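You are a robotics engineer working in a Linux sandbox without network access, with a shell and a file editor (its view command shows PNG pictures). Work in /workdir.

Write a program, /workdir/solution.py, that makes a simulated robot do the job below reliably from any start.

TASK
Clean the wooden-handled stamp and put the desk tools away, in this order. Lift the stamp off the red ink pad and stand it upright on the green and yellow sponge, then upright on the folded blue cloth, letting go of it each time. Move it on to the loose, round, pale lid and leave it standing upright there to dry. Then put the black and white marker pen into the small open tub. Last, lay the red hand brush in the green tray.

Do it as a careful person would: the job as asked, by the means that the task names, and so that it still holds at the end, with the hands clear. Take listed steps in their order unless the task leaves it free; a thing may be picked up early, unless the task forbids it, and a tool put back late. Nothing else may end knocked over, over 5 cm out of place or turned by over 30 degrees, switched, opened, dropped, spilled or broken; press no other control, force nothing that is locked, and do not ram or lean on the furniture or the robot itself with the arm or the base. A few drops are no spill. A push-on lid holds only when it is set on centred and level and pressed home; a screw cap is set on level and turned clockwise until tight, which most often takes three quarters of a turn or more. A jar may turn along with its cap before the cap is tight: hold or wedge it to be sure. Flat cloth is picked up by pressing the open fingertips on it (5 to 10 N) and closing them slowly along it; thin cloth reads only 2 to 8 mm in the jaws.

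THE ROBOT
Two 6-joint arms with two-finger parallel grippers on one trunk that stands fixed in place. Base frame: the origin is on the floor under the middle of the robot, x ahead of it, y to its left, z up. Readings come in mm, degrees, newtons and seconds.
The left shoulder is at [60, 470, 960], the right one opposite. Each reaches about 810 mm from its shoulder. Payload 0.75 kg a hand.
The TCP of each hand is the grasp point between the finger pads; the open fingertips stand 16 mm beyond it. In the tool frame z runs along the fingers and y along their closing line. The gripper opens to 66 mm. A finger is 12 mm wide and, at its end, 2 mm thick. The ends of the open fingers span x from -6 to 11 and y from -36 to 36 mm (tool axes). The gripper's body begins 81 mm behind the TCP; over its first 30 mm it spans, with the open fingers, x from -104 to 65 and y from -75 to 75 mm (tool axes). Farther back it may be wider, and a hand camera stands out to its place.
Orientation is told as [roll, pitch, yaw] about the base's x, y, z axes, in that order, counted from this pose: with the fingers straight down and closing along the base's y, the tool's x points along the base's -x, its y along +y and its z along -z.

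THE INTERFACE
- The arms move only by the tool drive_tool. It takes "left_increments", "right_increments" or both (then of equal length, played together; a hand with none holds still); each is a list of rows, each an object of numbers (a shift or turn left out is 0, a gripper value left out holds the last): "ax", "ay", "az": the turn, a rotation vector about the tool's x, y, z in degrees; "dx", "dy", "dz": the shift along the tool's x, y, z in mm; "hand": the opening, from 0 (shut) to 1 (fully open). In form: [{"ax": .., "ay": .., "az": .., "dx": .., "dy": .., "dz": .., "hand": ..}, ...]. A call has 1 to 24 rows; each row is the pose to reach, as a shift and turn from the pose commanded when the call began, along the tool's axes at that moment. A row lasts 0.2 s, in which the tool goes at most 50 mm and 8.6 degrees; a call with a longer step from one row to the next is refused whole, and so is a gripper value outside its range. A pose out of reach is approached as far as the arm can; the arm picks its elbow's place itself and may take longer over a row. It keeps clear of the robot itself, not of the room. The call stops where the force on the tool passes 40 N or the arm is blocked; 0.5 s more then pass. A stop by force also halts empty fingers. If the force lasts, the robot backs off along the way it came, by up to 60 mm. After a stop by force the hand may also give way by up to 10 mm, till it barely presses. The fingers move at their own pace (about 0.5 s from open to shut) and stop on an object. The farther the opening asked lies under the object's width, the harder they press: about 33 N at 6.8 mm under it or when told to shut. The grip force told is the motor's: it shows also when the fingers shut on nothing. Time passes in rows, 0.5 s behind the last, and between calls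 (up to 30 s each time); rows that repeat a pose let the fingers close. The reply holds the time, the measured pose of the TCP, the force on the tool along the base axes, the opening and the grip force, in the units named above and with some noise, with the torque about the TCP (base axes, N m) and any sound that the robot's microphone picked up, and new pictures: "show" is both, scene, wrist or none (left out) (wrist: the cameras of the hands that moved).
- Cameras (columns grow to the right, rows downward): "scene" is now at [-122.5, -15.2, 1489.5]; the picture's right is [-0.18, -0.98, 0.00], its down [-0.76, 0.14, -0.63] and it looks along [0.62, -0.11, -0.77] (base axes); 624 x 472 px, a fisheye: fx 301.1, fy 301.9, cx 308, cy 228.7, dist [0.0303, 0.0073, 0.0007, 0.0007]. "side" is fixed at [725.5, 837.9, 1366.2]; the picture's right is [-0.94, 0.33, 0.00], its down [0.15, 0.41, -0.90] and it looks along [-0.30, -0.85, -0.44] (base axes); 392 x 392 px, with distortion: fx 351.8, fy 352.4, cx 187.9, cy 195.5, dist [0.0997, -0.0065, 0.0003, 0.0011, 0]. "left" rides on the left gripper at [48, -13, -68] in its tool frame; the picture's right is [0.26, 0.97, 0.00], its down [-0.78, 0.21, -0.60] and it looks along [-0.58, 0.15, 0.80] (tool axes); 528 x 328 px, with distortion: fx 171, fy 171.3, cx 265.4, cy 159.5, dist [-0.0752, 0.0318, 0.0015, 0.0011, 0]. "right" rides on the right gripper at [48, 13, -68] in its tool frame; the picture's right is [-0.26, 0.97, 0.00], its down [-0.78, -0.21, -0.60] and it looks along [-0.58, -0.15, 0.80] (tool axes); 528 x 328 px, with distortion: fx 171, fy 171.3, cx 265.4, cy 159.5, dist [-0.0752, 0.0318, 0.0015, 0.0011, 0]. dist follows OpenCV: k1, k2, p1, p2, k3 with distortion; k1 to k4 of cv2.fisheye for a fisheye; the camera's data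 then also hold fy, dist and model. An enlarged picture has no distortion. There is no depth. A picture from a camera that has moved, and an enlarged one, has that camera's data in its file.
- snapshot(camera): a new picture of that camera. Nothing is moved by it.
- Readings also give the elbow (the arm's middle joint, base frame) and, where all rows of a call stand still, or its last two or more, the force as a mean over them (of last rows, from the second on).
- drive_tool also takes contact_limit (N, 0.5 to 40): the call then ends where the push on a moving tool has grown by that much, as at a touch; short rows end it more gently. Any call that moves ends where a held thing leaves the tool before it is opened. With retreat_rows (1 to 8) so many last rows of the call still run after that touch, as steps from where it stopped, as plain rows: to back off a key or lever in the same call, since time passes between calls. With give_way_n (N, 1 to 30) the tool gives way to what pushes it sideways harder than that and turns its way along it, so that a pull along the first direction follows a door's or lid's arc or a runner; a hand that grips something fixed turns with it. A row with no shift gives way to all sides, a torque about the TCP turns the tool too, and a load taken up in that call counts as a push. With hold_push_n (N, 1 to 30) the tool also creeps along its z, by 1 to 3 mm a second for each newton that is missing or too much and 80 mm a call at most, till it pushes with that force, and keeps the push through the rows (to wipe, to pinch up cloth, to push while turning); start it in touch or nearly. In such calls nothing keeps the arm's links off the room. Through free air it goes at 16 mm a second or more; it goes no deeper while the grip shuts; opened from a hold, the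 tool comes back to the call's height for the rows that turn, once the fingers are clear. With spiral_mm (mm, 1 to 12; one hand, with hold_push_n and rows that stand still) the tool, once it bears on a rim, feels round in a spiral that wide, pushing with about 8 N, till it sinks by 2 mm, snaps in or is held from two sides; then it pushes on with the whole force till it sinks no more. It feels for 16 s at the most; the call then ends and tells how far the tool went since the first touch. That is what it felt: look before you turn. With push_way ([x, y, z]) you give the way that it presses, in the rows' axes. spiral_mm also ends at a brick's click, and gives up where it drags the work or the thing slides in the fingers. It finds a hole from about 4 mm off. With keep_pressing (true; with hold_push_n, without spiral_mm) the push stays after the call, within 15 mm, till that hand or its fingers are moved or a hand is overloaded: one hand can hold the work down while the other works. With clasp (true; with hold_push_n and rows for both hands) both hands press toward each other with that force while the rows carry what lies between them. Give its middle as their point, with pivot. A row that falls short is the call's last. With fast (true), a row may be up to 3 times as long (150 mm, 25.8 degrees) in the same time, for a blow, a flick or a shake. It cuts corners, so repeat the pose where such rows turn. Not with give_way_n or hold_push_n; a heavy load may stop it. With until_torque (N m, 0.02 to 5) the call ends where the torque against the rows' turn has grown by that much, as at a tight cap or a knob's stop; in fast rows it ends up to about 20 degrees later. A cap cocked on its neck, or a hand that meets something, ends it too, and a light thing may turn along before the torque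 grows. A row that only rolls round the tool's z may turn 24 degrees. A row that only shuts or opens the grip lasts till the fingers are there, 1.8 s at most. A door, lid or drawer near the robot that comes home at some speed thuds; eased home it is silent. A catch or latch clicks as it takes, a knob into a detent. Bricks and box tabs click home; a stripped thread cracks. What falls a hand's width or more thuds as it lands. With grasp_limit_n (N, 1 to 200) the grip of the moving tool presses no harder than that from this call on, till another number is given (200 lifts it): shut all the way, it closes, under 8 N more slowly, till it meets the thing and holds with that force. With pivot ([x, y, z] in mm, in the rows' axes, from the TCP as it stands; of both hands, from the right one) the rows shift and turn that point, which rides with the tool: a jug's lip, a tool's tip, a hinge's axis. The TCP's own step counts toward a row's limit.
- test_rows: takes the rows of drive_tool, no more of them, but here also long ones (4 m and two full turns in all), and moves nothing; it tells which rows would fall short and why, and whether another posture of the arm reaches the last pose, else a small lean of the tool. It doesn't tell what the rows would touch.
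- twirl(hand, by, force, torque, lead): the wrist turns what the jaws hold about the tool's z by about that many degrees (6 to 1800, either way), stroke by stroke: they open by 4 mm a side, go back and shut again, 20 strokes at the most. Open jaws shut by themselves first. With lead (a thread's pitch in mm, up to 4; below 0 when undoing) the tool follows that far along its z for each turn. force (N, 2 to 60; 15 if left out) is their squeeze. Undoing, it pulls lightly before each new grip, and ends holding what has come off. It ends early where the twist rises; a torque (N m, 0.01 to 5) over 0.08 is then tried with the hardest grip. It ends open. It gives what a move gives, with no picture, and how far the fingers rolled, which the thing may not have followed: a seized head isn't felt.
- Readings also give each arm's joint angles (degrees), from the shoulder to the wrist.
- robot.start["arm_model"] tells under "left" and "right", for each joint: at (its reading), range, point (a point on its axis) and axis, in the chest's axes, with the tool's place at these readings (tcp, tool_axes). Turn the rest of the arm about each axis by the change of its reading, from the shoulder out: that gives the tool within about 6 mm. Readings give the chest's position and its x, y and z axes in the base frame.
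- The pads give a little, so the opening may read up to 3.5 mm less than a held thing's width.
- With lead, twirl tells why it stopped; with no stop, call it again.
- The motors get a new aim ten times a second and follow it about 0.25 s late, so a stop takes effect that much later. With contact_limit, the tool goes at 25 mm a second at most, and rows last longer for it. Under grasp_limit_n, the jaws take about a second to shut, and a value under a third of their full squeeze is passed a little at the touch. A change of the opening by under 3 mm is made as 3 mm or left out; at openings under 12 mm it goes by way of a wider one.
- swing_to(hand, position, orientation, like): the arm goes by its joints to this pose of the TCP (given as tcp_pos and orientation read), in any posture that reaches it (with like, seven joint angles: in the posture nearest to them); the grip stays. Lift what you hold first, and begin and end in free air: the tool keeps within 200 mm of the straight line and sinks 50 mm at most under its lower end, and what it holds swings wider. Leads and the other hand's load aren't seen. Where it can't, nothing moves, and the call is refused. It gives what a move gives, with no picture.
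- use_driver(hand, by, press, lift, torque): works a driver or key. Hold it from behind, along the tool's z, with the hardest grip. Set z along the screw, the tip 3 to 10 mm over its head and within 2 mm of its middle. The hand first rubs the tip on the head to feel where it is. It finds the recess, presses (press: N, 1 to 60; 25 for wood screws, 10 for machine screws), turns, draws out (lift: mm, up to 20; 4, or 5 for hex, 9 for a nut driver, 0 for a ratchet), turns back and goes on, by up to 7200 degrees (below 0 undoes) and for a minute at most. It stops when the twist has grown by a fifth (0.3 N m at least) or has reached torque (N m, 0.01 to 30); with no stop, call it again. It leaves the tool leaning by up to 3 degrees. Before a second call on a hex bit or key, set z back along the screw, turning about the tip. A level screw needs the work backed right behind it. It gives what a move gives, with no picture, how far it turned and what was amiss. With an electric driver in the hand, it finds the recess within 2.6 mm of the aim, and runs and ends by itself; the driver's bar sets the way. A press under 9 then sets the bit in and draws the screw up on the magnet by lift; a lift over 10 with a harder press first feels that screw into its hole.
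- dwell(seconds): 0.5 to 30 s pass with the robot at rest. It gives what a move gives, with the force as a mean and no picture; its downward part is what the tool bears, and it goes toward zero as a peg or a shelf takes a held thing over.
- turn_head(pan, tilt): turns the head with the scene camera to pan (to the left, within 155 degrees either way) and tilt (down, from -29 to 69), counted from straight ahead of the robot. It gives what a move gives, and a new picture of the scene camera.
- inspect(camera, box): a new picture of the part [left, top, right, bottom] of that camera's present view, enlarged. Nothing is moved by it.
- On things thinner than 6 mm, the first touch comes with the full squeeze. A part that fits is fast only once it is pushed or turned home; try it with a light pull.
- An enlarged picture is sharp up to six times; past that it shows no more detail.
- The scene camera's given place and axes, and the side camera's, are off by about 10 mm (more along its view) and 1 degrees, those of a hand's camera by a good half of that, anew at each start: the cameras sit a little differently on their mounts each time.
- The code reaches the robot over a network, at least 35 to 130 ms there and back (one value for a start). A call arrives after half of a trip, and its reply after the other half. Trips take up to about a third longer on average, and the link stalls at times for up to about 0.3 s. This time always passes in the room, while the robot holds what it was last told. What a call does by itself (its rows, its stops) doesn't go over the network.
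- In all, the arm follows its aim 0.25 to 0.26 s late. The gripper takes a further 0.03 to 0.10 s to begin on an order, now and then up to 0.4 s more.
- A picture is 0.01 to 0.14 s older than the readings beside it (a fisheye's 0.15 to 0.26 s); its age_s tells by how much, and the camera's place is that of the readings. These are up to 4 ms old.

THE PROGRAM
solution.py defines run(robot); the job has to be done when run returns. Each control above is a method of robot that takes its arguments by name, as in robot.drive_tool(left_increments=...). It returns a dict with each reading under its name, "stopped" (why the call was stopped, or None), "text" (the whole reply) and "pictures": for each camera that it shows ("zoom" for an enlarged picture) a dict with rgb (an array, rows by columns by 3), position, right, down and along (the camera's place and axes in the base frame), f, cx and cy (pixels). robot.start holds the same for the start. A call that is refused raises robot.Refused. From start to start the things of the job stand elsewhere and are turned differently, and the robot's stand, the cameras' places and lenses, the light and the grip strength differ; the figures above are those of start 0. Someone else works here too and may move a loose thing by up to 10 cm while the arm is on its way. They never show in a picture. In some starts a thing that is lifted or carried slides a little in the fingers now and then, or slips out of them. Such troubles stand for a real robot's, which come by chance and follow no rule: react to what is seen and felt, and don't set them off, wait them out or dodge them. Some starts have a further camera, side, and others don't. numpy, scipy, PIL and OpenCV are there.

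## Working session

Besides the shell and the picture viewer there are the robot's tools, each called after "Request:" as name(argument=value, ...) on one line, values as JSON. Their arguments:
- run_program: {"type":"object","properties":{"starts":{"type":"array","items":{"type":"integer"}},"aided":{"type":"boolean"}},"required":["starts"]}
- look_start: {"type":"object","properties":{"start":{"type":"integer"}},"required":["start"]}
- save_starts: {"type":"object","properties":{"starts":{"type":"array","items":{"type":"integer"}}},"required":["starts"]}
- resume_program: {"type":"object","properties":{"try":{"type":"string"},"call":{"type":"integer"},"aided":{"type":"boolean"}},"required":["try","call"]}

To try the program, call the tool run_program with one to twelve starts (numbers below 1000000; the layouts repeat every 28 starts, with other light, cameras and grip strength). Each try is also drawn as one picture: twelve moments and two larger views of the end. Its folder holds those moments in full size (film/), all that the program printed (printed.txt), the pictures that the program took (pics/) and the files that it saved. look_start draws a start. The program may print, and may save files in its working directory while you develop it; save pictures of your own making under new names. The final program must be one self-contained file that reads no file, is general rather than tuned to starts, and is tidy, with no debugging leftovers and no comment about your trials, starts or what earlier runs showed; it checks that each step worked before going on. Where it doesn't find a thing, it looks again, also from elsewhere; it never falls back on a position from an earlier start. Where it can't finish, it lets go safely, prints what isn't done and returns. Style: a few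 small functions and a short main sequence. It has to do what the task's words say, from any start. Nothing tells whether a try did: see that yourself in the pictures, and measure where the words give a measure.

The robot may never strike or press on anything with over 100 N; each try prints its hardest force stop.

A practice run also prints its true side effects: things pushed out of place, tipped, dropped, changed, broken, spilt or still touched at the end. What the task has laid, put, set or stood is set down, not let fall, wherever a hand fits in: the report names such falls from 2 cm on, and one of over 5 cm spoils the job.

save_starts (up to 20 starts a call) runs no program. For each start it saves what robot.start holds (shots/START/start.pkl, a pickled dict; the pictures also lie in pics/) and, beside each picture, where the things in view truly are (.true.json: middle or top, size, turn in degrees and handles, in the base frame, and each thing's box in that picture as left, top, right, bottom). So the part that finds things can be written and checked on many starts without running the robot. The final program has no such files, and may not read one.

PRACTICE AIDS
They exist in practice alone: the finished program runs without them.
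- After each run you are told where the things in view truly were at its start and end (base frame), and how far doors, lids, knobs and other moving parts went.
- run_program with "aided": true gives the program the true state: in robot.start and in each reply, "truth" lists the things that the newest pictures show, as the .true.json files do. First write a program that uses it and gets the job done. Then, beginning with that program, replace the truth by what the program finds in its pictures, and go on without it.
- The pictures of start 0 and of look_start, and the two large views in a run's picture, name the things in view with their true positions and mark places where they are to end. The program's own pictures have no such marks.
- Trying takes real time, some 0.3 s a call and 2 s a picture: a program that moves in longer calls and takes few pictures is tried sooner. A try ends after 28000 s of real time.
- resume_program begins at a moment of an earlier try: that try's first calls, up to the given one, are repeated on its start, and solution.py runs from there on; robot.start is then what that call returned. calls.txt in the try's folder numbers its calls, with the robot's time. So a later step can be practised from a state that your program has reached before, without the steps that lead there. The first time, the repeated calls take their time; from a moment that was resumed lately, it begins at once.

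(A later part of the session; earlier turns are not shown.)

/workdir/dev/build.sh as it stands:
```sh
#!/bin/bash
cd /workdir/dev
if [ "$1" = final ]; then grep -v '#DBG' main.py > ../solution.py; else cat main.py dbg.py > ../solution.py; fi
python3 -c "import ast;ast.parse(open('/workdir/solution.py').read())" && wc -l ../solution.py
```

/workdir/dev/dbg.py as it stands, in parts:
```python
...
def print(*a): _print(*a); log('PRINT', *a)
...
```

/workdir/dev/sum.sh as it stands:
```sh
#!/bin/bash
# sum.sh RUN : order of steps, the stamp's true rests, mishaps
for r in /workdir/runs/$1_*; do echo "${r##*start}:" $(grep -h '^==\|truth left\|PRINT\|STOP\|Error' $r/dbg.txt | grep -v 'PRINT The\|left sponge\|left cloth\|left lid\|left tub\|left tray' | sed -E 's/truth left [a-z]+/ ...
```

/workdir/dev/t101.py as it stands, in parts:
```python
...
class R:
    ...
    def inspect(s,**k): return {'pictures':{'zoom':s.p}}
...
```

```bash
cd /workdir; sed -n 122,125p runs/023_start105/calls.txt; cat > solution.py <<'E'
def run(robot):
    r = robot.start
    def show(r):
        z = robot.inspect(camera='right', box=[0,0,528,328])
        t = [t for t in z.get('truth', []) if t['name']=='marker pen']
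        print(r['stopped'], r['time'], r['right_tcp_pos'], r['right_finger_gap'], r['right_gripper_force'], [(x.get('centre'), x.get('yaw'), x.get('tilt')) for x in t])
    show(r)
    robot.inspect(camera='scene', box=[270,200,340,270])
    for i in range(6):
        r = robot.drive_tool(right_increments=[{'dz':-22}]*2)
        show(r)
E
```

```text
122 167.4 s drive_tool
123 168.6 s drive_tool
124 170.8 s drive_tool
125 171.8 s drive_tool
```

Request:
resume_program(try="023_start105", call=123, aided=true)

```text
start 105: the program ran to its end; ended at 176 s after 14 calls; force stops 0; side effects: none; picture: runs/031_start105/film.png
truly, at the start (base frame, mm): rubber stamp middle [274.0, 67.0, 913.0], turned -90.0 degrees; sponge middle [528.0, 109.0, 876.0]; folded cleaning cloth middle [547.0, -76.0, 870.0], turned -86.0 degrees; lid middle [290.0, -93.0, 865.0], turned -90.0 degrees; marker pen middle [291.0, -234.0, 869.0], turned -18.0 degrees; tub top [417.0, -237.0, 864.0], turned -98.0 degrees; hand brush middle [244.0, -495.0, 899.0], turned -93.0 degrees; display tray top [445.0, -587.0, 864.0], turned -106.0 degrees; small bowl cover tub middle [417.0, -237.0, 894.0], turned -98.0 degrees; delivery note middle [420.0, 267.0, 860.0], turned -90.0 degrees; kitchen scale middle [555.0, 442.0, 869.0], turned 0.0 degrees; empty label core middle [530.0, 247.0, 891.0], turned -90.0 degrees; kitchen scale tare button middle [610.0, 356.0, 879.0], slid to -0.0 (shut 0.0, open 2.0); display tray middle [445.0, -587.0, 880.0], turned -106.0 degrees
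truly, at the end (base frame, mm): rubber stamp middle [291.0, -92.0, 908.0], turned -57.0 degrees; sponge middle [527.0, 109.0, 876.0]; folded cleaning cloth middle [548.0, -77.0, 870.0], turned -86.0 degrees; lid middle [291.0, -92.0, 865.0], turned -90.0 degrees; marker pen middle [280.0, -237.0, 869.0], turned -19.0 degrees; tub top [417.0, -237.0, 864.0], turned -98.0 degrees; hand brush middle [244.0, -495.0, 899.0], turned -93.0 degrees; display tray top [445.0, -587.0, 864.0], turned -106.0 degrees; small bowl cover tub middle [417.0, -237.0, 894.0], turned -98.0 degrees; ink pad middle [310.0, 67.0, 868.0], turned -90.0 degrees; kitchen scale middle [555.0, 442.0, 869.0], turned 0.0 degrees; delivery note middle [420.0, 267.0, 860.0], turned -90.0 degrees; display tray middle [445.0, -587.0, 880.0], turned -106.0 degrees
truly, parts that move: kitchen scale tare button slides from 0 (shut) to 2 (open) mm: -0 at the start, -0 to -0 on the way, -0 at the end; top bench drawer slides from 0 (shut) to 400 (open) mm: 0 at the start, 0 to 0 on the way, 0 at the end; front carton flap turns from 0 (shut) to 150 (open) degrees: 128 at the start, 128 to 128 on the way, 128 at the end; clear key slides from 0 (shut) to 4 (open) mm: -0 at the start, -0 to -0 on the way, -0 at the end; left carton flap turns from 0 (shut) to 150 (open) degrees: 108 at the start, 108 to 108 on the way, 108 at the end; print key slides from 0 (shut) to 4 (open) mm: -0 at the start, -0 to -0 on the way, -0 at the end; station power switch turns from -12 (shut) to 12 (open) degrees: 12 at the start, 12 to 12 on the way, 12 at the end; right carton flap turns from 0 (shut) to 150 (open) degrees: 112 at the start, 112 to 112 on the way, 112 at the end
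None 168.6 [246.4, -213.5, 876.9] 15.6 32.5 [([291.0, -233.0, 869.0], -19.0, 0)]
None 169.8 [242.0, -219.3, 886.4] 15.6 33.0 [([287.0, -239.0, 878.0], -19.0, 2)]
stopped in row 2 (right hand): the held thing left the tool; the commanded pose is now the measured one 171.6 [242.6, -218.6, 907.9] 0.0 25.7 [([280.0, -237.0, 869.0], -19.0, 0)]
None 172.7 [240.5, -220.9, 920.8] 0.0 25.8 [([280.0, -237.0, 869.0], -19.0, 0)]
None 173.8 [241.3, -219.3, 943.5] 0.0 25.8 [([280.0, -237.0, 869.0], -19.0, 0)]
None 174.9 [242.4, -218.0, 965.0] 0.0 25.3 [([280.0, -237.0, 869.0], -19.0, 0)]
None 176.0 [242.8, -217.3, 986.3] 0.0 25.3 [([280.0, -237.0, 869.0], -19.0, 0)]
```

```bash
cd /workdir; cat > solution.py <<'E'
def run(robot):
    r = robot.start
    print(r['stopped'], r['time'], r['left_tcp_pos'], r['left_finger_gap'], r['left_gripper_force'])
    robot.inspect(camera='scene', box=[120,150,240,270])
E
```

```text
(no output)
```

Request:
resume_program(try="023_start101", call=55)

```text
start 101: the program ran to its end; ended at 71 s after 1 calls; force stops 0; side effects: stamp is still touched; picture: runs/032_start101/film.png
truly, at the start (base frame, mm): rubber stamp middle [274.0, 85.0, 913.0], turned -90.0 degrees; sponge middle [522.0, 183.0, 876.0]; folded cleaning cloth middle [545.0, -59.0, 870.0], turned -50.0 degrees; lid middle [290.0, -75.0, 865.0], turned -90.0 degrees; marker pen middle [291.0, -246.0, 869.0], turned 50.0 degrees; tub top [452.0, -239.0, 864.0], turned -9.0 degrees; hand brush middle [264.0, -472.0, 899.0], turned -116.0 degrees; display tray top [450.0, -475.0, 864.0], turned -90.0 degrees; small bowl cover tub middle [452.0, -239.0, 894.0], turned -9.0 degrees; display tray middle [450.0, -475.0, 880.0], turned -90.0 degrees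; delivery note middle [420.0, 285.0, 860.0], turned -90.0 degrees; kitchen scale middle [555.0, 460.0, 869.0], turned 0.0 degrees; empty label core middle [530.0, 265.0, 891.0], turned -90.0 degrees
truly, at the end (base frame, mm): rubber stamp middle [522.0, 180.0, 981.0], turned -64.0 degrees; sponge middle [521.0, 184.0, 876.0]; folded cleaning cloth middle [545.0, -59.0, 870.0], turned -50.0 degrees; lid middle [290.0, -75.0, 865.0], turned -90.0 degrees; marker pen middle [291.0, -246.0, 869.0], turned 50.0 degrees; tub top [452.0, -239.0, 864.0], turned -9.0 degrees; hand brush middle [264.0, -472.0, 899.0], turned -116.0 degrees; display tray top [450.0, -475.0, 864.0], turned -90.0 degrees; empty label core middle [530.0, 265.0, 891.0], turned -90.0 degrees; delivery note middle [420.0, 285.0, 860.0], turned -90.0 degrees; clear key middle [693.0, 304.0, 901.0], slid to -0.0 (shut 0.0, open 4.0); front carton flap middle [694.0, 5.0, 1007.0], turned to 128.0 degrees (shut 0.0, open 150.0); kitchen scale tare button middle [610.0, 374.0, 879.0], slid to -0.0 (shut 0.0, open 2.0); print key middle [693.0, 362.0, 901.0], slid to -0.0 (shut 0.0, open 4.0); station power switch middle [733.0, 331.0, 901.0], turned to 12.0 degrees (shut -12.0, open 12.0); left carton flap middle [805.0, 176.0, 1011.0], turned to 108.0 degrees (shut 0.0, open 150.0)
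truly, parts that move: clear key slides from 0 (shut) to 4 (open) mm: -0 at the start, -0 to -0 on the way, -0 at the end; print key slides from 0 (shut) to 4 (open) mm: -0 at the start, -0 to -0 on the way, -0 at the end; front carton flap turns from 0 (shut) to 150 (open) degrees: 128 at the start, 128 to 128 on the way, 128 at the end; station power switch turns from -12 (shut) to 12 (open) degrees: 12 at the start, 12 to 12 on the way, 12 at the end; top bench drawer slides from 0 (shut) to 400 (open) mm: 0 at the start, 0 to 0 on the way, 0 at the end; left carton flap turns from 0 (shut) to 150 (open) degrees: 108 at the start, 108 to 108 on the way, 108 at the end; kitchen scale tare button slides from 0 (shut) to 2 (open) mm: -0 at the start, -0 to -0 on the way, -0 at the end
None 70.8 [516.4, 181.1, 1001.8] 29.1 30.0
```

```bash
cd /workdir; cp dev/final_v6.py solution.py; for r in 015 016 017; do dev/sum.sh $r | cut -c1-520; done; ls dev; diff runs/016_start29/solution.py runs/018_start1/solution.py | grep -A25 -i "drop\|sabot" | head -60
```

```text
20: sponge L;PRINT stamp to sponge: the stamp is not in the hand;sponge L; [302 117 886] -81 78;PRINT stamp to sponge: the stamp is nowhere to be seen;sponge L; [504 203 931] 33 0;PRINT True;
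21: sponge L;PRINT stamp to sponge: the stamp is not in the hand;sponge L; [249 123 889] 126 121;PRINT stamp to sponge: the stamp is nowhere to be seen;PRINT stamp to sponge: the stamp is nowhere to be seen;PRINT stamp to sponge: the stamp is nowhere to be seen;PRINT stamp to sponge: the stamp is nowhere to be seen;PRINT stamp to sponge: the stamp is nowhere to be seen;PRINT False;
24: sponge L;PRINT stamp to sponge: the stamp is not in the hand;sponge L; [571 121 931] 27 0;PRINT True;
25: sponge L;PRINT stamp to sponge: the stamp is not in the hand;sponge L; [516 170 931] 45 0;PRINT True;
26: sponge L;PRINT stamp to sponge: the stamp is not in the hand;sponge L;PRINT stamp to sponge: the stamp is not where it was;sponge L;PRINT stamp to sponge: the stamp is not where it was;sponge L; [385 302 883] 31 107;PRINT True;
28: sponge L;PRINT stamp to sponge: the stamp is not in the hand;PRINT stamp to sponge: the stamp is nowhere to be seen;PRINT stamp to sponge: the stamp is nowhere to be seen;PRINT stamp to sponge: the stamp is nowhere to be seen;PRINT stamp to sponge: the stamp is nowhere to be seen;PRINT stamp to sponge: the stamp is nowhere to be seen;PRINT stamp to sponge: the stamp is nowhere to be seen;PRINT False;
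29: PRINT [470 174 899] -90 0;
30: PRINT [417 3 876] -76 89;
31: PRINT [318 -9 876] 2 89;
32: PRINT [366 -27 883] 90 107;
34: PRINT [350 240 879] -108 97;
38: PRINT [357 122 876] -84 89;
39: PRINT [425 93 894] -49 84;
40: PRINT [399 147 878] -101 95;
20: sponge L;PRINT stamp to sponge: the stamp is not in the hand;PRINT stamp to sponge: the stamp is nowhere to be seen;sponge L;PRINT stamp to sponge: the stamp is not where it was;PRINT stamp to sponge: the stamp is nowhere to be seen;PRINT stamp to sponge: the stamp is nowhere to be seen;sponge L;PRINT stamp to sponge: the stamp is not where it was;PRINT stamp to sponge: the stamp is nowhere to be seen;tray R;PRINT brush to tray: the brush is not in the hand;tray R; STOP stopped in row 2 right hand: the force on
21: sponge L;PRINT stamp to sponge: the stamp is not in the hand;PRINT stamp to sponge: the stamp is nowhere to be seen;PRINT stamp to sponge: the stamp is nowhere to be seen;PRINT stamp to sponge: the stamp is nowhere to be seen;PRINT stamp to sponge: the stamp is nowhere to be seen;PRINT stamp to sponge: the stamp is nowhere to be seen;PRINT stamp to sponge: the stamp is nowhere to be seen;tray R;PRINT brush to tray: the brush is not in the hand;tray R; [445 -571 882] -111 90;PRINT False True;
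26: sponge L;PRINT stamp to sponge: the stamp is not in the hand;PRINT stamp to sponge: the stamp is nowhere to be seen;PRINT stamp to sponge: the stamp is nowhere to be seen;PRINT stamp to sponge: the stamp is nowhere to be seen;PRINT stamp to sponge: the stamp is nowhere to be seen;PRINT stamp to sponge: the stamp is nowhere to be seen;PRINT stamp to sponge: the stamp is nowhere to be seen;tray R;PRINT brush to tray: the brush is not in the hand;PRINT brush to tray: the brush is nowhere to be seen;PRINT brush to 
41: sponge L;PRINT stamp to sponge: the stamp is not in the hand;sponge L; [464 91 931] -63 0;tray R;PRINT brush to tray: the brush is not in the hand;PRINT True True;
42: sponge L;PRINT stamp to sponge: the stamp is not in the hand;PRINT stamp to sponge: the stamp is nowhere to be seen;PRINT stamp to sponge: the stamp is nowhere to be seen;PRINT stamp to sponge: the stamp is nowhere to be seen;PRINT stamp to sponge: the stamp is nowhere to be seen;PRINT stamp to sponge: the stamp is nowhere to be seen;PRINT stamp to sponge: the stamp is nowhere to be seen;tray R;PRINT brush to tray: the brush is not in the hand;PRINT brush to tray: the brush is nowhere to be seen;PRINT brush to 
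43: sponge L;PRINT stamp to sponge: the stamp is not in the hand;sponge L; [508 167 931] 27 0;tray R;PRINT brush to tray: the brush is not in the hand;tray R; [426 -521 882] -82 90;PRINT True True;
base.py
build.sh
col.py
d.sh
dbg.py
e1.py
e2.py
err.py
exp.sh
final_v6.py
fits.py
head.py
main.py
main_v1.py
main_v2.py
main_v3.py
main_v4.py
main_v5.py
main_v6.py
motion.py
stats.py
sum.sh
t101.py
t_close.py
t_col.py
t_decoy.py
t_fall.py
t_fall2.py
t_fall3.py
t_fall4.py
t_fall5.py
t_fall6.py
t_fing.py
t_fit.py
t_held.py
t_held2.py
t_opt.py
t_pen.py
t_pg.py
t_plan.py
t_reach.py
t_shape.py
t_survey.py
t_x.py
tools.py
vis.py
vis0.py
vis1.py
x1.py
x2.py
x3.py
< # experiment: drop the stamp on purpose and take pictures
< def run(robot):
<     desk = Desk(robot); desk.survey(); arm = desk.arms[0]
<     pick(desk, arm, 'stamp', 'sponge')
<     rng = np.random.default_rng(int(abs(robot.start['left_tcp_pos'][1]) * 10))
<     goal = desk.places[rng.choice(['cloth', 'sponge', 'cloth'])].p
<     arm.move(Pose(arm.pose.p + (goal - arm.pose.p) * [1, 1, 0] * rng.uniform(0.3, 0.8), arm.pose.R))
<     arm.grip(66); robot.dwell(seconds=1); desk.clear_views()
<     c = np.array(true_of('stamp')[0], float); log('DROPPED', TRUTH['rubber stamp'])
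<     if c[2] > 800:
<         desk.look(c, 230)
<         arm = desk.arms[int(c[1] < 0)]
<         axes = facing(arm.azimuth(c) + rng.uniform(-60, 60))
<         arm.go(Pose(c - axes @ [-32, 0, 180], axes)); arm.go(Pose(c - axes @ [-32, 0, 135], axes)); arm.look()
<         arm.go(Pose(c + 60 * UP, axes)); arm.look()
<     print(true_of('stamp'))
```

```bash
cd /workdir; dev/build.sh
```

```text
863 ../solution.py
```

Request:
run_program(starts=[196,197,198,199,200,202,204,206,207,208,209,213], aided=true)

```text
start 196: the program ran to its end; ended at 282 s after 231 calls; force stops 0; side effects: none; picture: runs/033_start196/film.png
truly, at the start (base frame, mm): rubber stamp middle [424.0, 299.0, 913.0], turned -90.0 degrees; sponge middle [625.0, 342.0, 876.0]; folded cleaning cloth middle [732.0, 168.0, 870.0], turned -83.0 degrees; lid middle [440.0, 139.0, 865.0], turned -90.0 degrees; marker pen middle [421.0, 17.0, 869.0], turned -161.0 degrees; tub top [557.0, 36.0, 864.0], turned -102.0 degrees; hand brush middle [459.0, -280.0, 899.0], turned -100.0 degrees; display tray top [639.0, -253.0, 864.0], turned -94.0 degrees; ink pad middle [460.0, 299.0, 868.0], turned -90.0 degrees; small bowl cover tub middle [557.0, 36.0, 894.0], turned -102.0 degrees
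truly, at the end (base frame, mm): rubber stamp middle [442.0, 132.0, 908.0], turned -104.0 degrees; sponge middle [623.0, 345.0, 876.0]; folded cleaning cloth middle [733.0, 168.0, 870.0], turned -83.0 degrees; lid middle [441.0, 138.0, 865.0], turned -90.0 degrees; marker pen middle [559.0, 17.0, 918.0], turned -79.0 degrees; tub top [557.0, 32.0, 864.0], turned -102.0 degrees; hand brush middle [623.0, -243.0, 903.0], turned -93.0 degrees; display tray top [639.0, -253.0, 864.0], turned -94.0 degrees; delivery note middle [570.0, 499.0, 860.0], turned -90.0 degrees; ink pad middle [458.0, 296.0, 868.0], turned -90.0 degrees
truly, parts that move: top bench drawer slides from 0 (shut) to 400 (open) mm: 0 at the start, 0 to 0 on the way, 0 at the end; front carton flap turns from 0 (shut) to 150 (open) degrees: 128 at the start, 128 to 128 on the way, 128 at the end; kitchen scale tare button slides from 0 (shut) to 2 (open) mm: -0 at the start, -0 to -0 on the way, -0 at the end; clear key slides from 0 (shut) to 4 (open) mm: -0 at the start, -0 to -0 on the way, -0 at the end; left carton flap turns from 0 (shut) to 150 (open) degrees: 108 at the start, 108 to 108 on the way, 108 at the end; right carton flap turns from 0 (shut) to 150 (open) degrees: 112 at the start, 112 to 112 on the way, 112 at the end; right cupboard door turns from 0 (shut) to 105 (open) degrees: 0 at the start, 0 to 0 on the way, 0 at the end; left cupboard door turns from 0 (shut) to 105 (open) degrees: 0 at the start, 0 to 0 on the way, 0 at the end
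The stamp is on the sponge.
stamp to cloth: the stamp is not in the hand
The stamp is on the cloth.
The stamp is on the lid.
The pen is in the tub.
The brush is in the tray.
Done.

start 197: the program ran to its end; ended at 247 s after 178 calls; force stops 0; side effects: none; picture: runs/033_start197/film.png
truly, at the start (base frame, mm): rubber stamp middle [274.0, 118.0, 913.0], turned -90.0 degrees; sponge middle [552.0, 193.0, 876.0]; folded cleaning cloth middle [460.0, -12.0, 870.0], turned 0.0 degrees; lid middle [290.0, -42.0, 865.0], turned -90.0 degrees; marker pen middle [242.0, -170.0, 869.0], turned 127.0 degrees; tub top [381.0, -198.0, 864.0], turned -67.0 degrees; hand brush middle [279.0, -454.0, 899.0], turned 82.0 degrees; display tray top [458.0, -469.0, 864.0], turned 103.0 degrees; small bowl cover tub middle [381.0, -198.0, 894.0], turned -67.0 degrees; delivery note middle [420.0, 318.0, 860.0], turned -90.0 degrees; kitchen scale middle [555.0, 493.0, 869.0], turned 0.0 degrees; empty label core middle [530.0, 298.0, 891.0], turned -90.0 degrees; display tray middle [458.0, -469.0, 880.0], turned 103.0 degrees; kitchen scale tare button middle [610.0, 407.0, 879.0], slid to -0.0 (shut 0.0, open 2.0)
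truly, at the end (base frame, mm): rubber stamp middle [291.0, -36.0, 908.0], turned -71.0 degrees; sponge middle [551.0, 194.0, 876.0]; folded cleaning cloth middle [460.0, -12.0, 870.0], turned 0.0 degrees; lid middle [290.0, -39.0, 865.0], turned -91.0 degrees; marker pen middle [390.0, -181.0, 918.0], turned 67.0 degrees; tub top [382.0, -196.0, 864.0], turned -68.0 degrees; hand brush middle [467.0, -483.0, 903.0], turned 103.0 degrees; display tray top [458.0, -469.0, 864.0], turned 103.0 degrees; kitchen scale middle [555.0, 493.0, 869.0], turned 0.0 degrees; delivery note middle [420.0, 318.0, 860.0], turned -90.0 degrees; empty label core middle [530.0, 298.0, 891.0], turned -90.0 degrees; kitchen scale tare button middle [610.0, 407.0, 879.0], slid to -0.0 (shut 0.0, open 2.0)
truly, parts that move: kitchen scale tare button slides from 0 (shut) to 2 (open) mm: -0 at the start, -0 to -0 on the way, -0 at the end; top bench drawer slides from 0 (shut) to 400 (open) mm: 0 at the start, 0 to 0 on the way, 0 at the end; front carton flap turns from 0 (shut) to 150 (open) degrees: 128 at the start, 128 to 128 on the way, 128 at the end; clear key slides from 0 (shut) to 4 (open) mm: -0 at the start, -0 to -0 on the way, -0 at the end; left carton flap turns from 0 (shut) to 150 (open) degrees: 108 at the start, 108 to 108 on the way, 108 at the end; print key slides from 0 (shut) to 4 (open) mm: -0 at the start, -0 to -0 on the way, -0 at the end; station power switch turns from -12 (shut) to 12 (open) degrees: 12 at the start, 12 to 12 on the way, 12 at the end; right carton flap turns from 0 (shut) to 150 (open) degrees: 112 at the start, 112 to 112 on the way, 112 at the end
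The stamp is on the sponge.
The stamp is on the cloth.
The stamp is on the lid.
The pen is in the tub.
The brush is in the tray.
Done.

start 198: the program ran to its end; ended at 249 s after 173 calls; force stops 0; side effects: none; picture: runs/033_start198/film.png
truly, at the start (base frame, mm): rubber stamp middle [274.0, 88.0, 913.0], turned -90.0 degrees; sponge middle [521.0, 146.0, 876.0]; folded cleaning cloth middle [548.0, -30.0, 870.0], turned 97.0 degrees; lid middle [290.0, -72.0, 865.0], turned -90.0 degrees; marker pen middle [219.0, -340.0, 869.0], turned -91.0 degrees; tub top [440.0, -272.0, 864.0], turned -80.0 degrees; hand brush middle [280.0, -411.0, 899.0], turned -90.0 degrees; display tray top [418.0, -567.0, 864.0], turned 84.0 degrees; display tray middle [418.0, -567.0, 880.0], turned 84.0 degrees; kitchen scale middle [555.0, 463.0, 869.0], turned 0.0 degrees; small bowl cover tub middle [440.0, -272.0, 894.0], turned -80.0 degrees; delivery note middle [420.0, 288.0, 860.0], turned -90.0 degrees; empty label core middle [530.0, 268.0, 891.0], turned -90.0 degrees; print key middle [693.0, 362.0, 901.0], slid to -0.0 (shut 0.0, open 4.0); clear key middle [693.0, 304.0, 901.0], slid to -0.0 (shut 0.0, open 4.0); top bench drawer middle [431.0, 302.0, 728.0], slid to 0.0 (shut 0.0, open 400.0)
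truly, at the end (base frame, mm): rubber stamp middle [297.0, -69.0, 908.0], turned -60.0 degrees; sponge middle [521.0, 146.0, 876.0]; folded cleaning cloth middle [547.0, -31.0, 870.0], turned 98.0 degrees; lid middle [292.0, -70.0, 865.0], turned -90.0 degrees; marker pen middle [453.0, -257.0, 918.0], turned -141.0 degrees; tub top [442.0, -269.0, 864.0], turned -77.0 degrees; hand brush middle [431.0, -563.0, 903.0], turned -96.0 degrees; display tray top [418.0, -567.0, 864.0], turned 84.0 degrees; kitchen scale middle [555.0, 463.0, 869.0], turned 0.0 degrees; delivery note middle [420.0, 288.0, 860.0], turned -90.0 degrees
truly, parts that move: print key slides from 0 (shut) to 4 (open) mm: -0 at the start, -0 to -0 on the way, -0 at the end; clear key slides from 0 (shut) to 4 (open) mm: -0 at the start, -0 to -0 on the way, -0 at the end; top bench drawer slides from 0 (shut) to 400 (open) mm: 0 at the start, 0 to 0 on the way, 0 at the end; kitchen scale tare button slides from 0 (shut) to 2 (open) mm: -0 at the start, -0 to -0 on the way, -0 at the end; front carton flap turns from 0 (shut) to 150 (open) degrees: 128 at the start, 128 to 128 on the way, 128 at the end; left carton flap turns from 0 (shut) to 150 (open) degrees: 108 at the start, 108 to 108 on the way, 108 at the end; station power switch turns from -12 (shut) to 12 (open) degrees: 12 at the start, 12 to 12 on the way, 12 at the end; right carton flap turns from 0 (shut) to 150 (open) degrees: 112 at the start, 112 to 112 on the way, 112 at the end
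The stamp is on the sponge.
The stamp is on the cloth.
The stamp is on the lid.
The pen is in the tub.
The brush is in the tray.
Done.

start 199: the program ran to its end; ended at 576 s after 350 calls; force stops 0; side effects: tub was pushed out of place; picture: runs/033_start199/film.png
truly, at the start (base frame, mm): rubber stamp middle [274.0, 105.0, 913.0], turned -90.0 degrees; sponge middle [567.0, 187.0, 876.0]; folded cleaning cloth middle [569.0, -5.0, 870.0], turned -47.0 degrees; lid middle [290.0, -55.0, 865.0], turned -90.0 degrees; marker pen middle [268.0, -188.0, 869.0], turned 21.0 degrees; tub top [539.0, -206.0, 864.0], turned -124.0 degrees; hand brush middle [251.0, -505.0, 899.0], turned 79.0 degrees; display tray top [455.0, -497.0, 864.0], turned 99.0 degrees; kitchen scale middle [555.0, 480.0, 869.0], turned 0.0 degrees; delivery note middle [420.0, 305.0, 860.0], turned -90.0 degrees; empty label core middle [530.0, 285.0, 891.0], turned -90.0 degrees; kitchen scale tare button middle [610.0, 394.0, 879.0], slid to -0.0 (shut 0.0, open 2.0); small bowl cover tub middle [539.0, -206.0, 894.0], turned -124.0 degrees; display tray middle [455.0, -497.0, 880.0], turned 99.0 degrees; print key middle [693.0, 412.0, 901.0], slid to -0.0 (shut 0.0, open 4.0); clear key middle [693.0, 354.0, 901.0], slid to -0.0 (shut 0.0, open 4.0)
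truly, at the end (base frame, mm): rubber stamp middle [291.0, -54.0, 908.0], turned -57.0 degrees; sponge middle [565.0, 188.0, 876.0]; folded cleaning cloth middle [570.0, -3.0, 870.0], turned -47.0 degrees; lid middle [291.0, -52.0, 865.0], turned -90.0 degrees; marker pen middle [566.0, -191.0, 869.0], turned -145.0 degrees; tub top [559.0, -128.0, 875.0], turned 107.0 degrees; hand brush middle [251.0, -505.0, 899.0], turned 79.0 degrees; display tray top [455.0, -497.0, 864.0], turned 99.0 degrees; kitchen scale middle [555.0, 480.0, 869.0], turned 0.0 degrees; delivery note middle [420.0, 305.0, 860.0], turned -90.0 degrees; empty label core middle [530.0, 285.0, 891.0], turned -90.0 degrees
truly, parts that move: kitchen scale tare button slides from 0 (shut) to 2 (open) mm: -0 at the start, -0 to -0 on the way, -0 at the end; print key slides from 0 (shut) to 4 (open) mm: -0 at the start, -0 to -0 on the way, -0 at the end; clear key slides from 0 (shut) to 4 (open) mm: -0 at the start, -0 to -0 on the way, -0 at the end; top bench drawer slides from 0 (shut) to 400 (open) mm: 0 at the start, 0 to 0 on the way, 0 at the end; front carton flap turns from 0 (shut) to 150 (open) degrees: 128 at the start, 128 to 128 on the way, 128 at the end; left carton flap turns from 0 (shut) to 150 (open) degrees: 108 at the start, 108 to 108 on the way, 108 at the end; station power switch turns from -12 (shut) to 12 (open) degrees: 12 at the start, 12 to 12 on the way, 12 at the end; right carton flap turns from 0 (shut) to 150 (open) degrees: 112 at the start, 112 to 112 on the way, 112 at the end
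The stamp is on the sponge.
The stamp is on the cloth.
The stamp is on the lid.
pen to tub: the tub is nowhere to be seen
pen to tub: the tub is nowhere to be seen
pen to tub: the tub is nowhere to be seen
pen to tub: the tub is nowhere to be seen
Not done: pen to tub, brush to tray

start 200: the program ran to its end; ended at 251 s after 177 calls; force stops 0; side effects: none; picture: runs/033_start200/film.png
truly, at the start (base frame, mm): rubber stamp middle [274.0, 108.0, 913.0], turned -90.0 degrees; sponge middle [570.0, 175.0, 876.0]; folded cleaning cloth middle [506.0, -25.0, 870.0], turned -85.0 degrees; lid middle [290.0, -52.0, 865.0], turned -90.0 degrees; marker pen middle [277.0, -178.0, 869.0], turned -31.0 degrees; tub top [436.0, -198.0, 864.0], turned -66.0 degrees; hand brush middle [241.0, -438.0, 899.0], turned 87.0 degrees; display tray top [445.0, -435.0, 864.0], turned -92.0 degrees; display tray middle [445.0, -435.0, 880.0], turned -92.0 degrees; small bowl cover tub middle [436.0, -198.0, 894.0], turned -66.0 degrees; delivery note middle [420.0, 308.0, 860.0], turned -90.0 degrees; kitchen scale middle [555.0, 483.0, 869.0], turned 0.0 degrees; empty label core middle [530.0, 288.0, 891.0], turned -90.0 degrees; kitchen scale tare button middle [610.0, 397.0, 879.0], slid to -0.0 (shut 0.0, open 2.0)
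truly, at the end (base frame, mm): rubber stamp middle [291.0, -51.0, 908.0], turned -65.0 degrees; sponge middle [571.0, 175.0, 876.0]; folded cleaning cloth middle [506.0, -27.0, 870.0], turned -85.0 degrees; lid middle [290.0, -54.0, 865.0], turned -90.0 degrees; marker pen middle [446.0, -182.0, 918.0], turned -129.0 degrees; tub top [436.0, -195.0, 864.0], turned -66.0 degrees; hand brush middle [458.0, -455.0, 903.0], turned 88.0 degrees; display tray top [445.0, -435.0, 864.0], turned -92.0 degrees; kitchen scale middle [555.0, 483.0, 869.0], turned 0.0 degrees; delivery note middle [420.0, 308.0, 860.0], turned -90.0 degrees; empty label core middle [530.0, 288.0, 891.0], turned -90.0 degrees; kitchen scale tare button middle [610.0, 397.0, 879.0], slid to -0.0 (shut 0.0, open 2.0)
truly, parts that move: kitchen scale tare button slides from 0 (shut) to 2 (open) mm: -0 at the start, -0 to -0 on the way, -0 at the end; top bench drawer slides from 0 (shut) to 400 (open) mm: 0 at the start, 0 to 0 on the way, 0 at the end; front carton flap turns from 0 (shut) to 150 (open) degrees: 128 at the start, 128 to 128 on the way, 128 at the end; clear key slides from 0 (shut) to 4 (open) mm: -0 at the start, -0 to -0 on the way, -0 at the end; left carton flap turns from 0 (shut) to 150 (open) degrees: 108 at the start, 108 to 108 on the way, 108 at the end; print key slides from 0 (shut) to 4 (open) mm: -0 at the start, -0 to -0 on the way, -0 at the end; station power switch turns from -12 (shut) to 12 (open) degrees: 12 at the start, 12 to 12 on the way, 12 at the end; right carton flap turns from 0 (shut) to 150 (open) degrees: 112 at the start, 112 to 112 on the way, 112 at the end
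The stamp is on the sponge.
The stamp is on the cloth.
The stamp is on the lid.
The pen is in the tub.
The brush is in the tray.
Done.

start 202: the program ran to its end; ended at 244 s after 187 calls; force stops 0; side effects: none; picture: runs/033_start202/film.png
truly, at the start (base frame, mm): rubber stamp middle [242.0, 180.0, 913.0], turned -90.0 degrees; sponge middle [296.0, 299.0, 876.0]; folded cleaning cloth middle [486.0, 140.0, 870.0], turned -51.0 degrees; lid middle [258.0, 20.0, 865.0], turned -90.0 degrees; marker pen middle [242.0, -175.0, 869.0], turned 73.0 degrees; tub top [343.0, -143.0, 864.0], turned -149.0 degrees; hand brush middle [227.0, -413.0, 899.0], turned -86.0 degrees; display tray top [502.0, -310.0, 864.0], turned -178.0 degrees; small bowl cover tub middle [343.0, -143.0, 894.0], turned -149.0 degrees; ink pad middle [278.0, 180.0, 868.0], turned -90.0 degrees; display tray middle [502.0, -310.0, 880.0], turned -178.0 degrees; front carton flap middle [694.0, 5.0, 1007.0], turned to 128.0 degrees (shut 0.0, open 150.0); delivery note middle [388.0, 380.0, 860.0], turned -90.0 degrees; empty label core middle [498.0, 360.0, 891.0], turned -90.0 degrees
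truly, at the end (base frame, mm): rubber stamp middle [253.0, 20.0, 908.0], turned -98.0 degrees; sponge middle [295.0, 300.0, 876.0]; folded cleaning cloth middle [486.0, 140.0, 870.0], turned -51.0 degrees; lid middle [259.0, 19.0, 865.0], turned -90.0 degrees; marker pen middle [348.0, -125.0, 918.0], turned 70.0 degrees; tub top [344.0, -141.0, 864.0], turned -148.0 degrees; hand brush middle [487.0, -314.0, 903.0], turned 0.0 degrees; display tray top [502.0, -310.0, 864.0], turned -178.0 degrees; delivery note middle [388.0, 380.0, 860.0], turned -90.0 degrees; kitchen scale middle [523.0, 555.0, 869.0], turned 0.0 degrees; empty label core middle [498.0, 360.0, 891.0], turned -90.0 degrees
truly, parts that move: front carton flap turns from 0 (shut) to 150 (open) degrees: 128 at the start, 128 to 128 on the way, 128 at the end; kitchen scale tare button slides from 0 (shut) to 2 (open) mm: -0 at the start, -0 to -0 on the way, -0 at the end; top bench drawer slides from 0 (shut) to 400 (open) mm: 0 at the start, 0 to 0 on the way, 0 at the end; clear key slides from 0 (shut) to 4 (open) mm: -0 at the start, -0 to -0 on the way, -0 at the end; print key slides from 0 (shut) to 4 (open) mm: -0 at the start, -0 to -0 on the way, -0 at the end; station power switch turns from -12 (shut) to 12 (open) degrees: 12 at the start, 12 to 12 on the way, 12 at the end; left carton flap turns from 0 (shut) to 150 (open) degrees: 108 at the start, 108 to 108 on the way, 108 at the end; left cupboard door turns from 0 (shut) to 105 (open) degrees: 0 at the start, 0 to 0 on the way, 0 at the end
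The stamp is on the sponge.
The stamp is on the cloth.
The stamp is on the lid.
The pen is in the tub.
The brush is in the tray.
Done.

start 204: the program ran to its end; ended at 317 s after 227 calls; force stops 0; side effects: none; picture: runs/033_start204/film.png
truly, at the start (base frame, mm): rubber stamp middle [424.0, 296.0, 913.0], turned -90.0 degrees; sponge middle [735.0, 362.0, 876.0]; folded cleaning cloth middle [666.0, 156.0, 870.0], turned 133.0 degrees; lid middle [440.0, 136.0, 865.0], turned -90.0 degrees; marker pen middle [381.0, -114.0, 869.0], turned 92.0 degrees; tub top [428.0, 21.0, 864.0], turned 112.0 degrees; hand brush middle [383.0, -387.0, 899.0], turned 79.0 degrees; display tray top [619.0, -284.0, 864.0], turned -83.0 degrees; small bowl cover tub middle [428.0, 21.0, 894.0], turned 112.0 degrees; ink pad middle [460.0, 296.0, 868.0], turned -90.0 degrees
truly, at the end (base frame, mm): rubber stamp middle [445.0, 135.0, 908.0], turned -107.0 degrees; sponge middle [734.0, 362.0, 876.0]; folded cleaning cloth middle [665.0, 156.0, 870.0], turned 133.0 degrees; lid middle [441.0, 135.0, 865.0], turned -90.0 degrees; marker pen middle [439.0, 39.0, 918.0], turned 75.0 degrees; tub top [429.0, 24.0, 864.0], turned 113.0 degrees; hand brush middle [562.0, -300.0, 882.0], turned 109.0 degrees; display tray top [584.0, -288.0, 864.0], turned -78.0 degrees; delivery note middle [570.0, 496.0, 860.0], turned -90.0 degrees; ink pad middle [458.0, 295.0, 868.0], turned -90.0 degrees
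truly, parts that move: top bench drawer slides from 0 (shut) to 400 (open) mm: 0 at the start, 0 to 0 on the way, 0 at the end; front carton flap turns from 0 (shut) to 150 (open) degrees: 128 at the start, 128 to 128 on the way, 128 at the end; kitchen scale tare button slides from 0 (shut) to 2 (open) mm: -0 at the start, -0 to -0 on the way, -0 at the end; left carton flap turns from 0 (shut) to 150 (open) degrees: 108 at the start, 108 to 108 on the way, 108 at the end; clear key slides from 0 (shut) to 4 (open) mm: -0 at the start, -0 to -0 on the way, -0 at the end; station power switch turns from -12 (shut) to 12 (open) degrees: 12 at the start, 12 to 12 on the way, 12 at the end; print key slides from 0 (shut) to 4 (open) mm: -0 at the start, -0 to -0 on the way, -0 at the end; right carton flap turns from 0 (shut) to 150 (open) degrees: 112 at the start, 112 to 112 on the way, 112 at the end
The stamp is on the sponge.
The stamp is on the cloth.
The stamp is on the lid.
The pen is in the tub.
The brush is in the tray.
Done.

start 206: the program ran to its end; ended at 242 s after 187 calls; force stops 0; side effects: none; picture: runs/033_start206/film.png
truly, at the start (base frame, mm): rubber stamp middle [324.0, 218.0, 913.0], turned -90.0 degrees; sponge middle [497.0, 274.0, 876.0]; folded cleaning cloth middle [510.0, 88.0, 870.0], turned 0.0 degrees; lid middle [340.0, 58.0, 865.0], turned -90.0 degrees; marker pen middle [271.0, -113.0, 869.0], turned 102.0 degrees; tub top [437.0, -82.0, 864.0], turned 179.0 degrees; hand brush middle [330.0, -281.0, 899.0], turned -90.0 degrees; display tray top [461.0, -329.0, 864.0], turned 87.0 degrees; small bowl cover tub middle [437.0, -82.0, 894.0], turned 179.0 degrees; ink pad middle [360.0, 218.0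, 868.0], turned -90.0 degrees; display tray middle [461.0, -329.0, 880.0], turned 87.0 degrees
truly, at the end (base frame, mm): rubber stamp middle [339.0, 57.0, 908.0], turned -102.0 degrees; sponge middle [499.0, 277.0, 876.0]; folded cleaning cloth middle [510.0, 88.0, 870.0], turned 0.0 degrees; lid middle [341.0, 58.0, 865.0], turned -90.0 degrees; marker pen middle [441.0, -72.0, 918.0], turned 75.0 degrees; tub top [433.0, -88.0, 864.0], turned 179.0 degrees; hand brush middle [458.0, -311.0, 903.0], turned -93.0 degrees; display tray top [461.0, -329.0, 864.0], turned 87.0 degrees; delivery note middle [470.0, 418.0, 860.0], turned -90.0 degrees; empty label core middle [580.0, 398.0, 891.0], turned -90.0 degrees; kitchen scale middle [605.0, 593.0, 869.0], turned 0.0 degrees; ink pad middle [361.0, 223.0, 868.0], turned -91.0 degrees
truly, parts that move: kitchen scale tare button slides from 0 (shut) to 2 (open) mm: -0 at the start, -0 to -0 on the way, -0 at the end; top bench drawer slides from 0 (shut) to 400 (open) mm: 0 at the start, 0 to 0 on the way, 0 at the end; front carton flap turns from 0 (shut) to 150 (open) degrees: 128 at the start, 128 to 128 on the way, 128 at the end; clear key slides from 0 (shut) to 4 (open) mm: -0 at the start, -0 to -0 on the way, -0 at the end; left carton flap turns from 0 (shut) to 150 (open) degrees: 108 at the start, 108 to 108 on the way, 108 at the end; print key slides from 0 (shut) to 4 (open) mm: -0 at the start, -0 to -0 on the way, -0 at the end; right carton flap turns from 0 (shut) to 150 (open) degrees: 112 at the start, 112 to 112 on the way, 112 at the end; left cupboard door turns from 0 (shut) to 105 (open) degrees: 0 at the start, 0 to 0 on the way, 0 at the end
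The stamp is on the sponge.
The stamp is on the cloth.
The stamp is on the lid.
The pen is in the tub.
The brush is in the tray.
Done.

start 207: the program ran to its end; ended at 249 s after 186 calls; force stops 0; side effects: none; picture: runs/033_start207/film.png
truly, at the start (base frame, mm): rubber stamp middle [274.0, 214.0, 913.0], turned -90.0 degrees; sponge middle [434.0, 297.0, 876.0]; folded cleaning cloth middle [502.0, 88.0, 870.0], turned 179.0 degrees; lid middle [290.0, 54.0, 865.0], turned -90.0 degrees; marker pen middle [263.0, -48.0, 869.0], turned -153.0 degrees; tub top [407.0, -94.0, 864.0], turned 122.0 degrees; hand brush middle [243.0, -412.0, 899.0], turned 94.0 degrees; display tray top [474.0, -363.0, 864.0], turned -75.0 degrees; ink pad middle [310.0, 214.0, 868.0], turned -90.0 degrees; small bowl cover tub middle [407.0, -94.0, 894.0], turned 122.0 degrees; display tray middle [474.0, -363.0, 880.0], turned -75.0 degrees; delivery note middle [420.0, 414.0, 860.0], turned -90.0 degrees; empty label core middle [530.0, 394.0, 891.0], turned -90.0 degrees; front carton flap middle [694.0, 205.0, 1007.0], turned to 128.0 degrees (shut 0.0, open 150.0)
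truly, at the end (base frame, mm): rubber stamp middle [294.0, 52.0, 908.0], turned -101.0 degrees; sponge middle [433.0, 297.0, 876.0]; folded cleaning cloth middle [503.0, 87.0, 870.0], turned 179.0 degrees; lid middle [291.0, 52.0, 865.0], turned -90.0 degrees; marker pen middle [415.0, -78.0, 918.0], turned 72.0 degrees; tub top [406.0, -93.0, 864.0], turned 123.0 degrees; hand brush middle [483.0, -377.0, 903.0], turned 105.0 degrees; display tray top [474.0, -363.0, 864.0], turned -75.0 degrees; delivery note middle [420.0, 414.0, 860.0], turned -90.0 degrees; empty label core middle [530.0, 394.0, 891.0], turned -90.0 degrees; kitchen scale middle [555.0, 589.0, 869.0], turned 0.0 degrees; ink pad middle [308.0, 215.0, 868.0], turned -90.0 degrees
truly, parts that move: front carton flap turns from 0 (shut) to 150 (open) degrees: 128 at the start, 128 to 128 on the way, 128 at the end; top bench drawer slides from 0 (shut) to 400 (open) mm: 0 at the start, 0 to 0 on the way, 0 at the end; kitchen scale tare button slides from 0 (shut) to 2 (open) mm: -0 at the start, -0 to -0 on the way, -0 at the end; clear key slides from 0 (shut) to 4 (open) mm: -0 at the start, -0 to -0 on the way, -0 at the end; left carton flap turns from 0 (shut) to 150 (open) degrees: 108 at the start, 108 to 108 on the way, 108 at the end; right carton flap turns from 0 (shut) to 150 (open) degrees: 112 at the start, 112 to 112 on the way, 112 at the end; right cupboard door turns from 0 (shut) to 105 (open) degrees: 0 at the start, 0 to 0 on the way, 0 at the end; left cupboard door turns from 0 (shut) to 105 (open) degrees: 0 at the start, 0 to 0 on the way, 0 at the end
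The stamp is on the sponge.
The stamp is on the cloth.
The stamp is on the lid.
The pen is in the tub.
The brush is in the tray.
Done.

start 208: the program ran to its end; ended at 258 s after 180 calls; force stops 0; side effects: none; picture: runs/033_start208/film.png
truly, at the start (base frame, mm): rubber stamp middle [324.0, 218.0, 913.0], turned -90.0 degrees; sponge middle [599.0, 272.0, 876.0]; folded cleaning cloth middle [611.0, 83.0, 870.0], turned 113.0 degrees; lid middle [340.0, 58.0, 865.0], turned -90.0 degrees; marker pen middle [303.0, -62.0, 869.0], turned -133.0 degrees; tub top [525.0, -87.0, 864.0], turned 108.0 degrees; hand brush middle [281.0, -412.0, 899.0], turned 87.0 degrees; display tray top [479.0, -429.0, 864.0], turned -96.0 degrees; ink pad middle [360.0, 218.0, 868.0], turned -90.0 degrees; small bowl cover tub middle [525.0, -87.0, 894.0], turned 108.0 degrees; display tray middle [479.0, -429.0, 880.0], turned -96.0 degrees
truly, at the end (base frame, mm): rubber stamp middle [344.0, 54.0, 908.0], turned -98.0 degrees; sponge middle [599.0, 272.0, 876.0]; folded cleaning cloth middle [612.0, 83.0, 870.0], turned 113.0 degrees; lid middle [341.0, 56.0, 865.0], turned -90.0 degrees; marker pen middle [531.0, -68.0, 918.0], turned -114.0 degrees; tub top [526.0, -84.0, 864.0], turned 108.0 degrees; hand brush middle [482.0, -445.0, 903.0], turned 87.0 degrees; display tray top [479.0, -429.0, 864.0], turned -96.0 degrees; delivery note middle [470.0, 418.0, 860.0], turned -90.0 degrees; empty label core middle [580.0, 398.0, 891.0], turned -90.0 degrees; kitchen scale middle [605.0, 593.0, 869.0], turned 0.0 degrees; ink pad middle [361.0, 220.0, 868.0], turned -91.0 degrees
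truly, parts that move: kitchen scale tare button slides from 0 (shut) to 2 (open) mm: -0 at the start, -0 to -0 on the way, -0 at the end; top bench drawer slides from 0 (shut) to 400 (open) mm: 0 at the start, 0 to 0 on the way, 0 at the end; front carton flap turns from 0 (shut) to 150 (open) degrees: 128 at the start, 128 to 128 on the way, 128 at the end; left carton flap turns from 0 (shut) to 150 (open) degrees: 108 at the start, 108 to 108 on the way, 108 at the end; clear key slides from 0 (shut) to 4 (open) mm: -0 at the start, -0 to -0 on the way, -0 at the end; station power switch turns from -12 (shut) to 12 (open) degrees: 12 at the start, 12 to 12 on the way, 12 at the end; print key slides from 0 (shut) to 4 (open) mm: -0 at the start, -0 to -0 on the way, -0 at the end; right carton flap turns from 0 (shut) to 150 (open) degrees: 112 at the start, 112 to 112 on the way, 112 at the end
The stamp is on the sponge.
The stamp is on the cloth.
The stamp is on the lid.
The pen is in the tub.
The brush is in the tray.
Done.

start 209: the program ran to its end; ended at 238 s after 178 calls; force stops 0; side effects: none; picture: runs/033_start209/film.png
truly, at the start (base frame, mm): rubber stamp middle [274.0, 18.0, 913.0], turned -90.0 degrees; sponge middle [456.0, 88.0, 876.0]; folded cleaning cloth middle [518.0, -79.0, 870.0], turned -90.0 degrees; lid middle [290.0, -142.0, 865.0], turned -90.0 degrees; marker pen middle [239.0, -289.0, 869.0], turned 51.0 degrees; tub top [491.0, -252.0, 864.0], turned 139.0 degrees; hand brush middle [260.0, -550.0, 899.0], turned 73.0 degrees; display tray top [437.0, -531.0, 864.0], turned 95.0 degrees; display tray middle [437.0, -531.0, 880.0], turned 95.0 degrees; small bowl cover tub middle [491.0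, -252.0, 894.0], turned 139.0 degrees; kitchen scale middle [555.0, 393.0, 869.0], turned 0.0 degrees; delivery note middle [420.0, 218.0, 860.0], turned -90.0 degrees; empty label core middle [530.0, 198.0, 891.0], turned -90.0 degrees; kitchen scale tare button middle [610.0, 307.0, 879.0], slid to -0.0 (shut 0.0, open 2.0)
truly, at the end (base frame, mm): rubber stamp middle [294.0, -141.0, 908.0], turned -66.0 degrees; sponge middle [456.0, 89.0, 876.0]; folded cleaning cloth middle [518.0, -79.0, 870.0], turned -90.0 degrees; lid middle [292.0, -140.0, 865.0], turned -90.0 degrees; marker pen middle [499.0, -235.0, 918.0], turned 57.0 degrees; tub top [492.0, -250.0, 864.0], turned 139.0 degrees; hand brush middle [447.0, -551.0, 903.0], turned 98.0 degrees; display tray top [437.0, -531.0, 864.0], turned 95.0 degrees; kitchen scale middle [555.0, 393.0, 869.0], turned 0.0 degrees
truly, parts that move: kitchen scale tare button slides from 0 (shut) to 2 (open) mm: -0 at the start, -0 to -0 on the way, -0 at the end; top bench drawer slides from 0 (shut) to 400 (open) mm: 0 at the start, 0 to 0 on the way, 0 at the end; front carton flap turns from 0 (shut) to 150 (open) degrees: 128 at the start, 128 to 128 on the way, 128 at the end; clear key slides from 0 (shut) to 4 (open) mm: -0 at the start, -0 to -0 on the way, -0 at the end; left carton flap turns from 0 (shut) to 150 (open) degrees: 108 at the start, 108 to 108 on the way, 108 at the end; right carton flap turns from 0 (shut) to 150 (open) degrees: 112 at the start, 112 to 112 on the way, 112 at the end; right cupboard door turns from 0 (shut) to 105 (open) degrees: 0 at the start, 0 to 0 on the way, 0 at the end; left cupboard door turns from 0 (shut) to 105 (open) degrees: 0 at the start, 0 to 0 on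 the way, 0 at the end
The stamp is on the sponge.
The stamp is on the cloth.
The stamp is on the lid.
The pen is in the tub.
The brush is in the tray.
Done.

start 213: the program ran to its end; ended at 264 s after 191 calls; force stops 0; side effects: none; picture: runs/033_start213/film.png
truly, at the start (base frame, mm): rubber stamp middle [274.0, 85.0, 913.0], turned -90.0 degrees; sponge middle [522.0, 183.0, 876.0]; folded cleaning cloth middle [545.0, -59.0, 870.0], turned -50.0 degrees; lid middle [290.0, -75.0, 865.0], turned -90.0 degrees; marker pen middle [291.0, -246.0, 869.0], turned 50.0 degrees; tub top [452.0, -239.0, 864.0], turned -9.0 degrees; hand brush middle [264.0, -472.0, 899.0], turned -116.0 degrees; display tray top [450.0, -475.0, 864.0], turned -90.0 degrees; small bowl cover tub middle [452.0, -239.0, 894.0], turned -9.0 degrees; kitchen scale middle [555.0, 460.0, 869.0], turned 0.0 degrees; delivery note middle [420.0, 285.0, 860.0], turned -90.0 degrees; empty label core middle [530.0, 265.0, 891.0], turned -90.0 degrees; kitchen scale tare button middle [610.0, 374.0, 879.0], slid to -0.0 (shut 0.0, open 2.0); display tray middle [450.0, -475.0, 880.0], turned -90.0 degrees; print key middle [693.0, 362.0, 901.0], slid to -0.0 (shut 0.0, open 4.0); clear key middle [693.0, 304.0, 901.0], slid to -0.0 (shut 0.0, open 4.0)
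truly, at the end (base frame, mm): rubber stamp middle [290.0, -73.0, 908.0], turned -59.0 degrees; sponge middle [521.0, 183.0, 876.0]; folded cleaning cloth middle [545.0, -62.0, 870.0], turned -51.0 degrees; lid middle [290.0, -74.0, 865.0], turned -90.0 degrees; marker pen middle [461.0, -223.0, 918.0], turned 61.0 degrees; tub top [452.0, -237.0, 864.0], turned -8.0 degrees; hand brush middle [456.0, -465.0, 903.0], turned -87.0 degrees; display tray top [450.0, -475.0, 864.0], turned -90.0 degrees; kitchen scale middle [555.0, 460.0, 869.0], turned 0.0 degrees; delivery note middle [420.0, 285.0, 860.0], turned -90.0 degrees; empty label core middle [530.0, 265.0, 891.0], turned -90.0 degrees
truly, parts that move: kitchen scale tare button slides from 0 (shut) to 2 (open) mm: -0 at the start, -0 to -0 on the way, -0 at the end; print key slides from 0 (shut) to 4 (open) mm: -0 at the start, -0 to -0 on the way, -0 at the end; clear key slides from 0 (shut) to 4 (open) mm: -0 at the start, -0 to -0 on the way, -0 at the end; top bench drawer slides from 0 (shut) to 400 (open) mm: 0 at the start, 0 to 0 on the way, 0 at the end; front carton flap turns from 0 (shut) to 150 (open) degrees: 128 at the start, 128 to 128 on the way, 128 at the end; left carton flap turns from 0 (shut) to 150 (open) degrees: 108 at the start, 108 to 108 on the way, 108 at the end; station power switch turns from -12 (shut) to 12 (open) degrees: 12 at the start, 12 to 12 on the way, 12 at the end; right carton flap turns from 0 (shut) to 150 (open) degrees: 112 at the start, 112 to 112 on the way, 112 at the end
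The stamp is on the sponge.
The stamp is on the cloth.
The stamp is on the lid.
The pen is in the tub.
The brush is in the tray.
Done.
```

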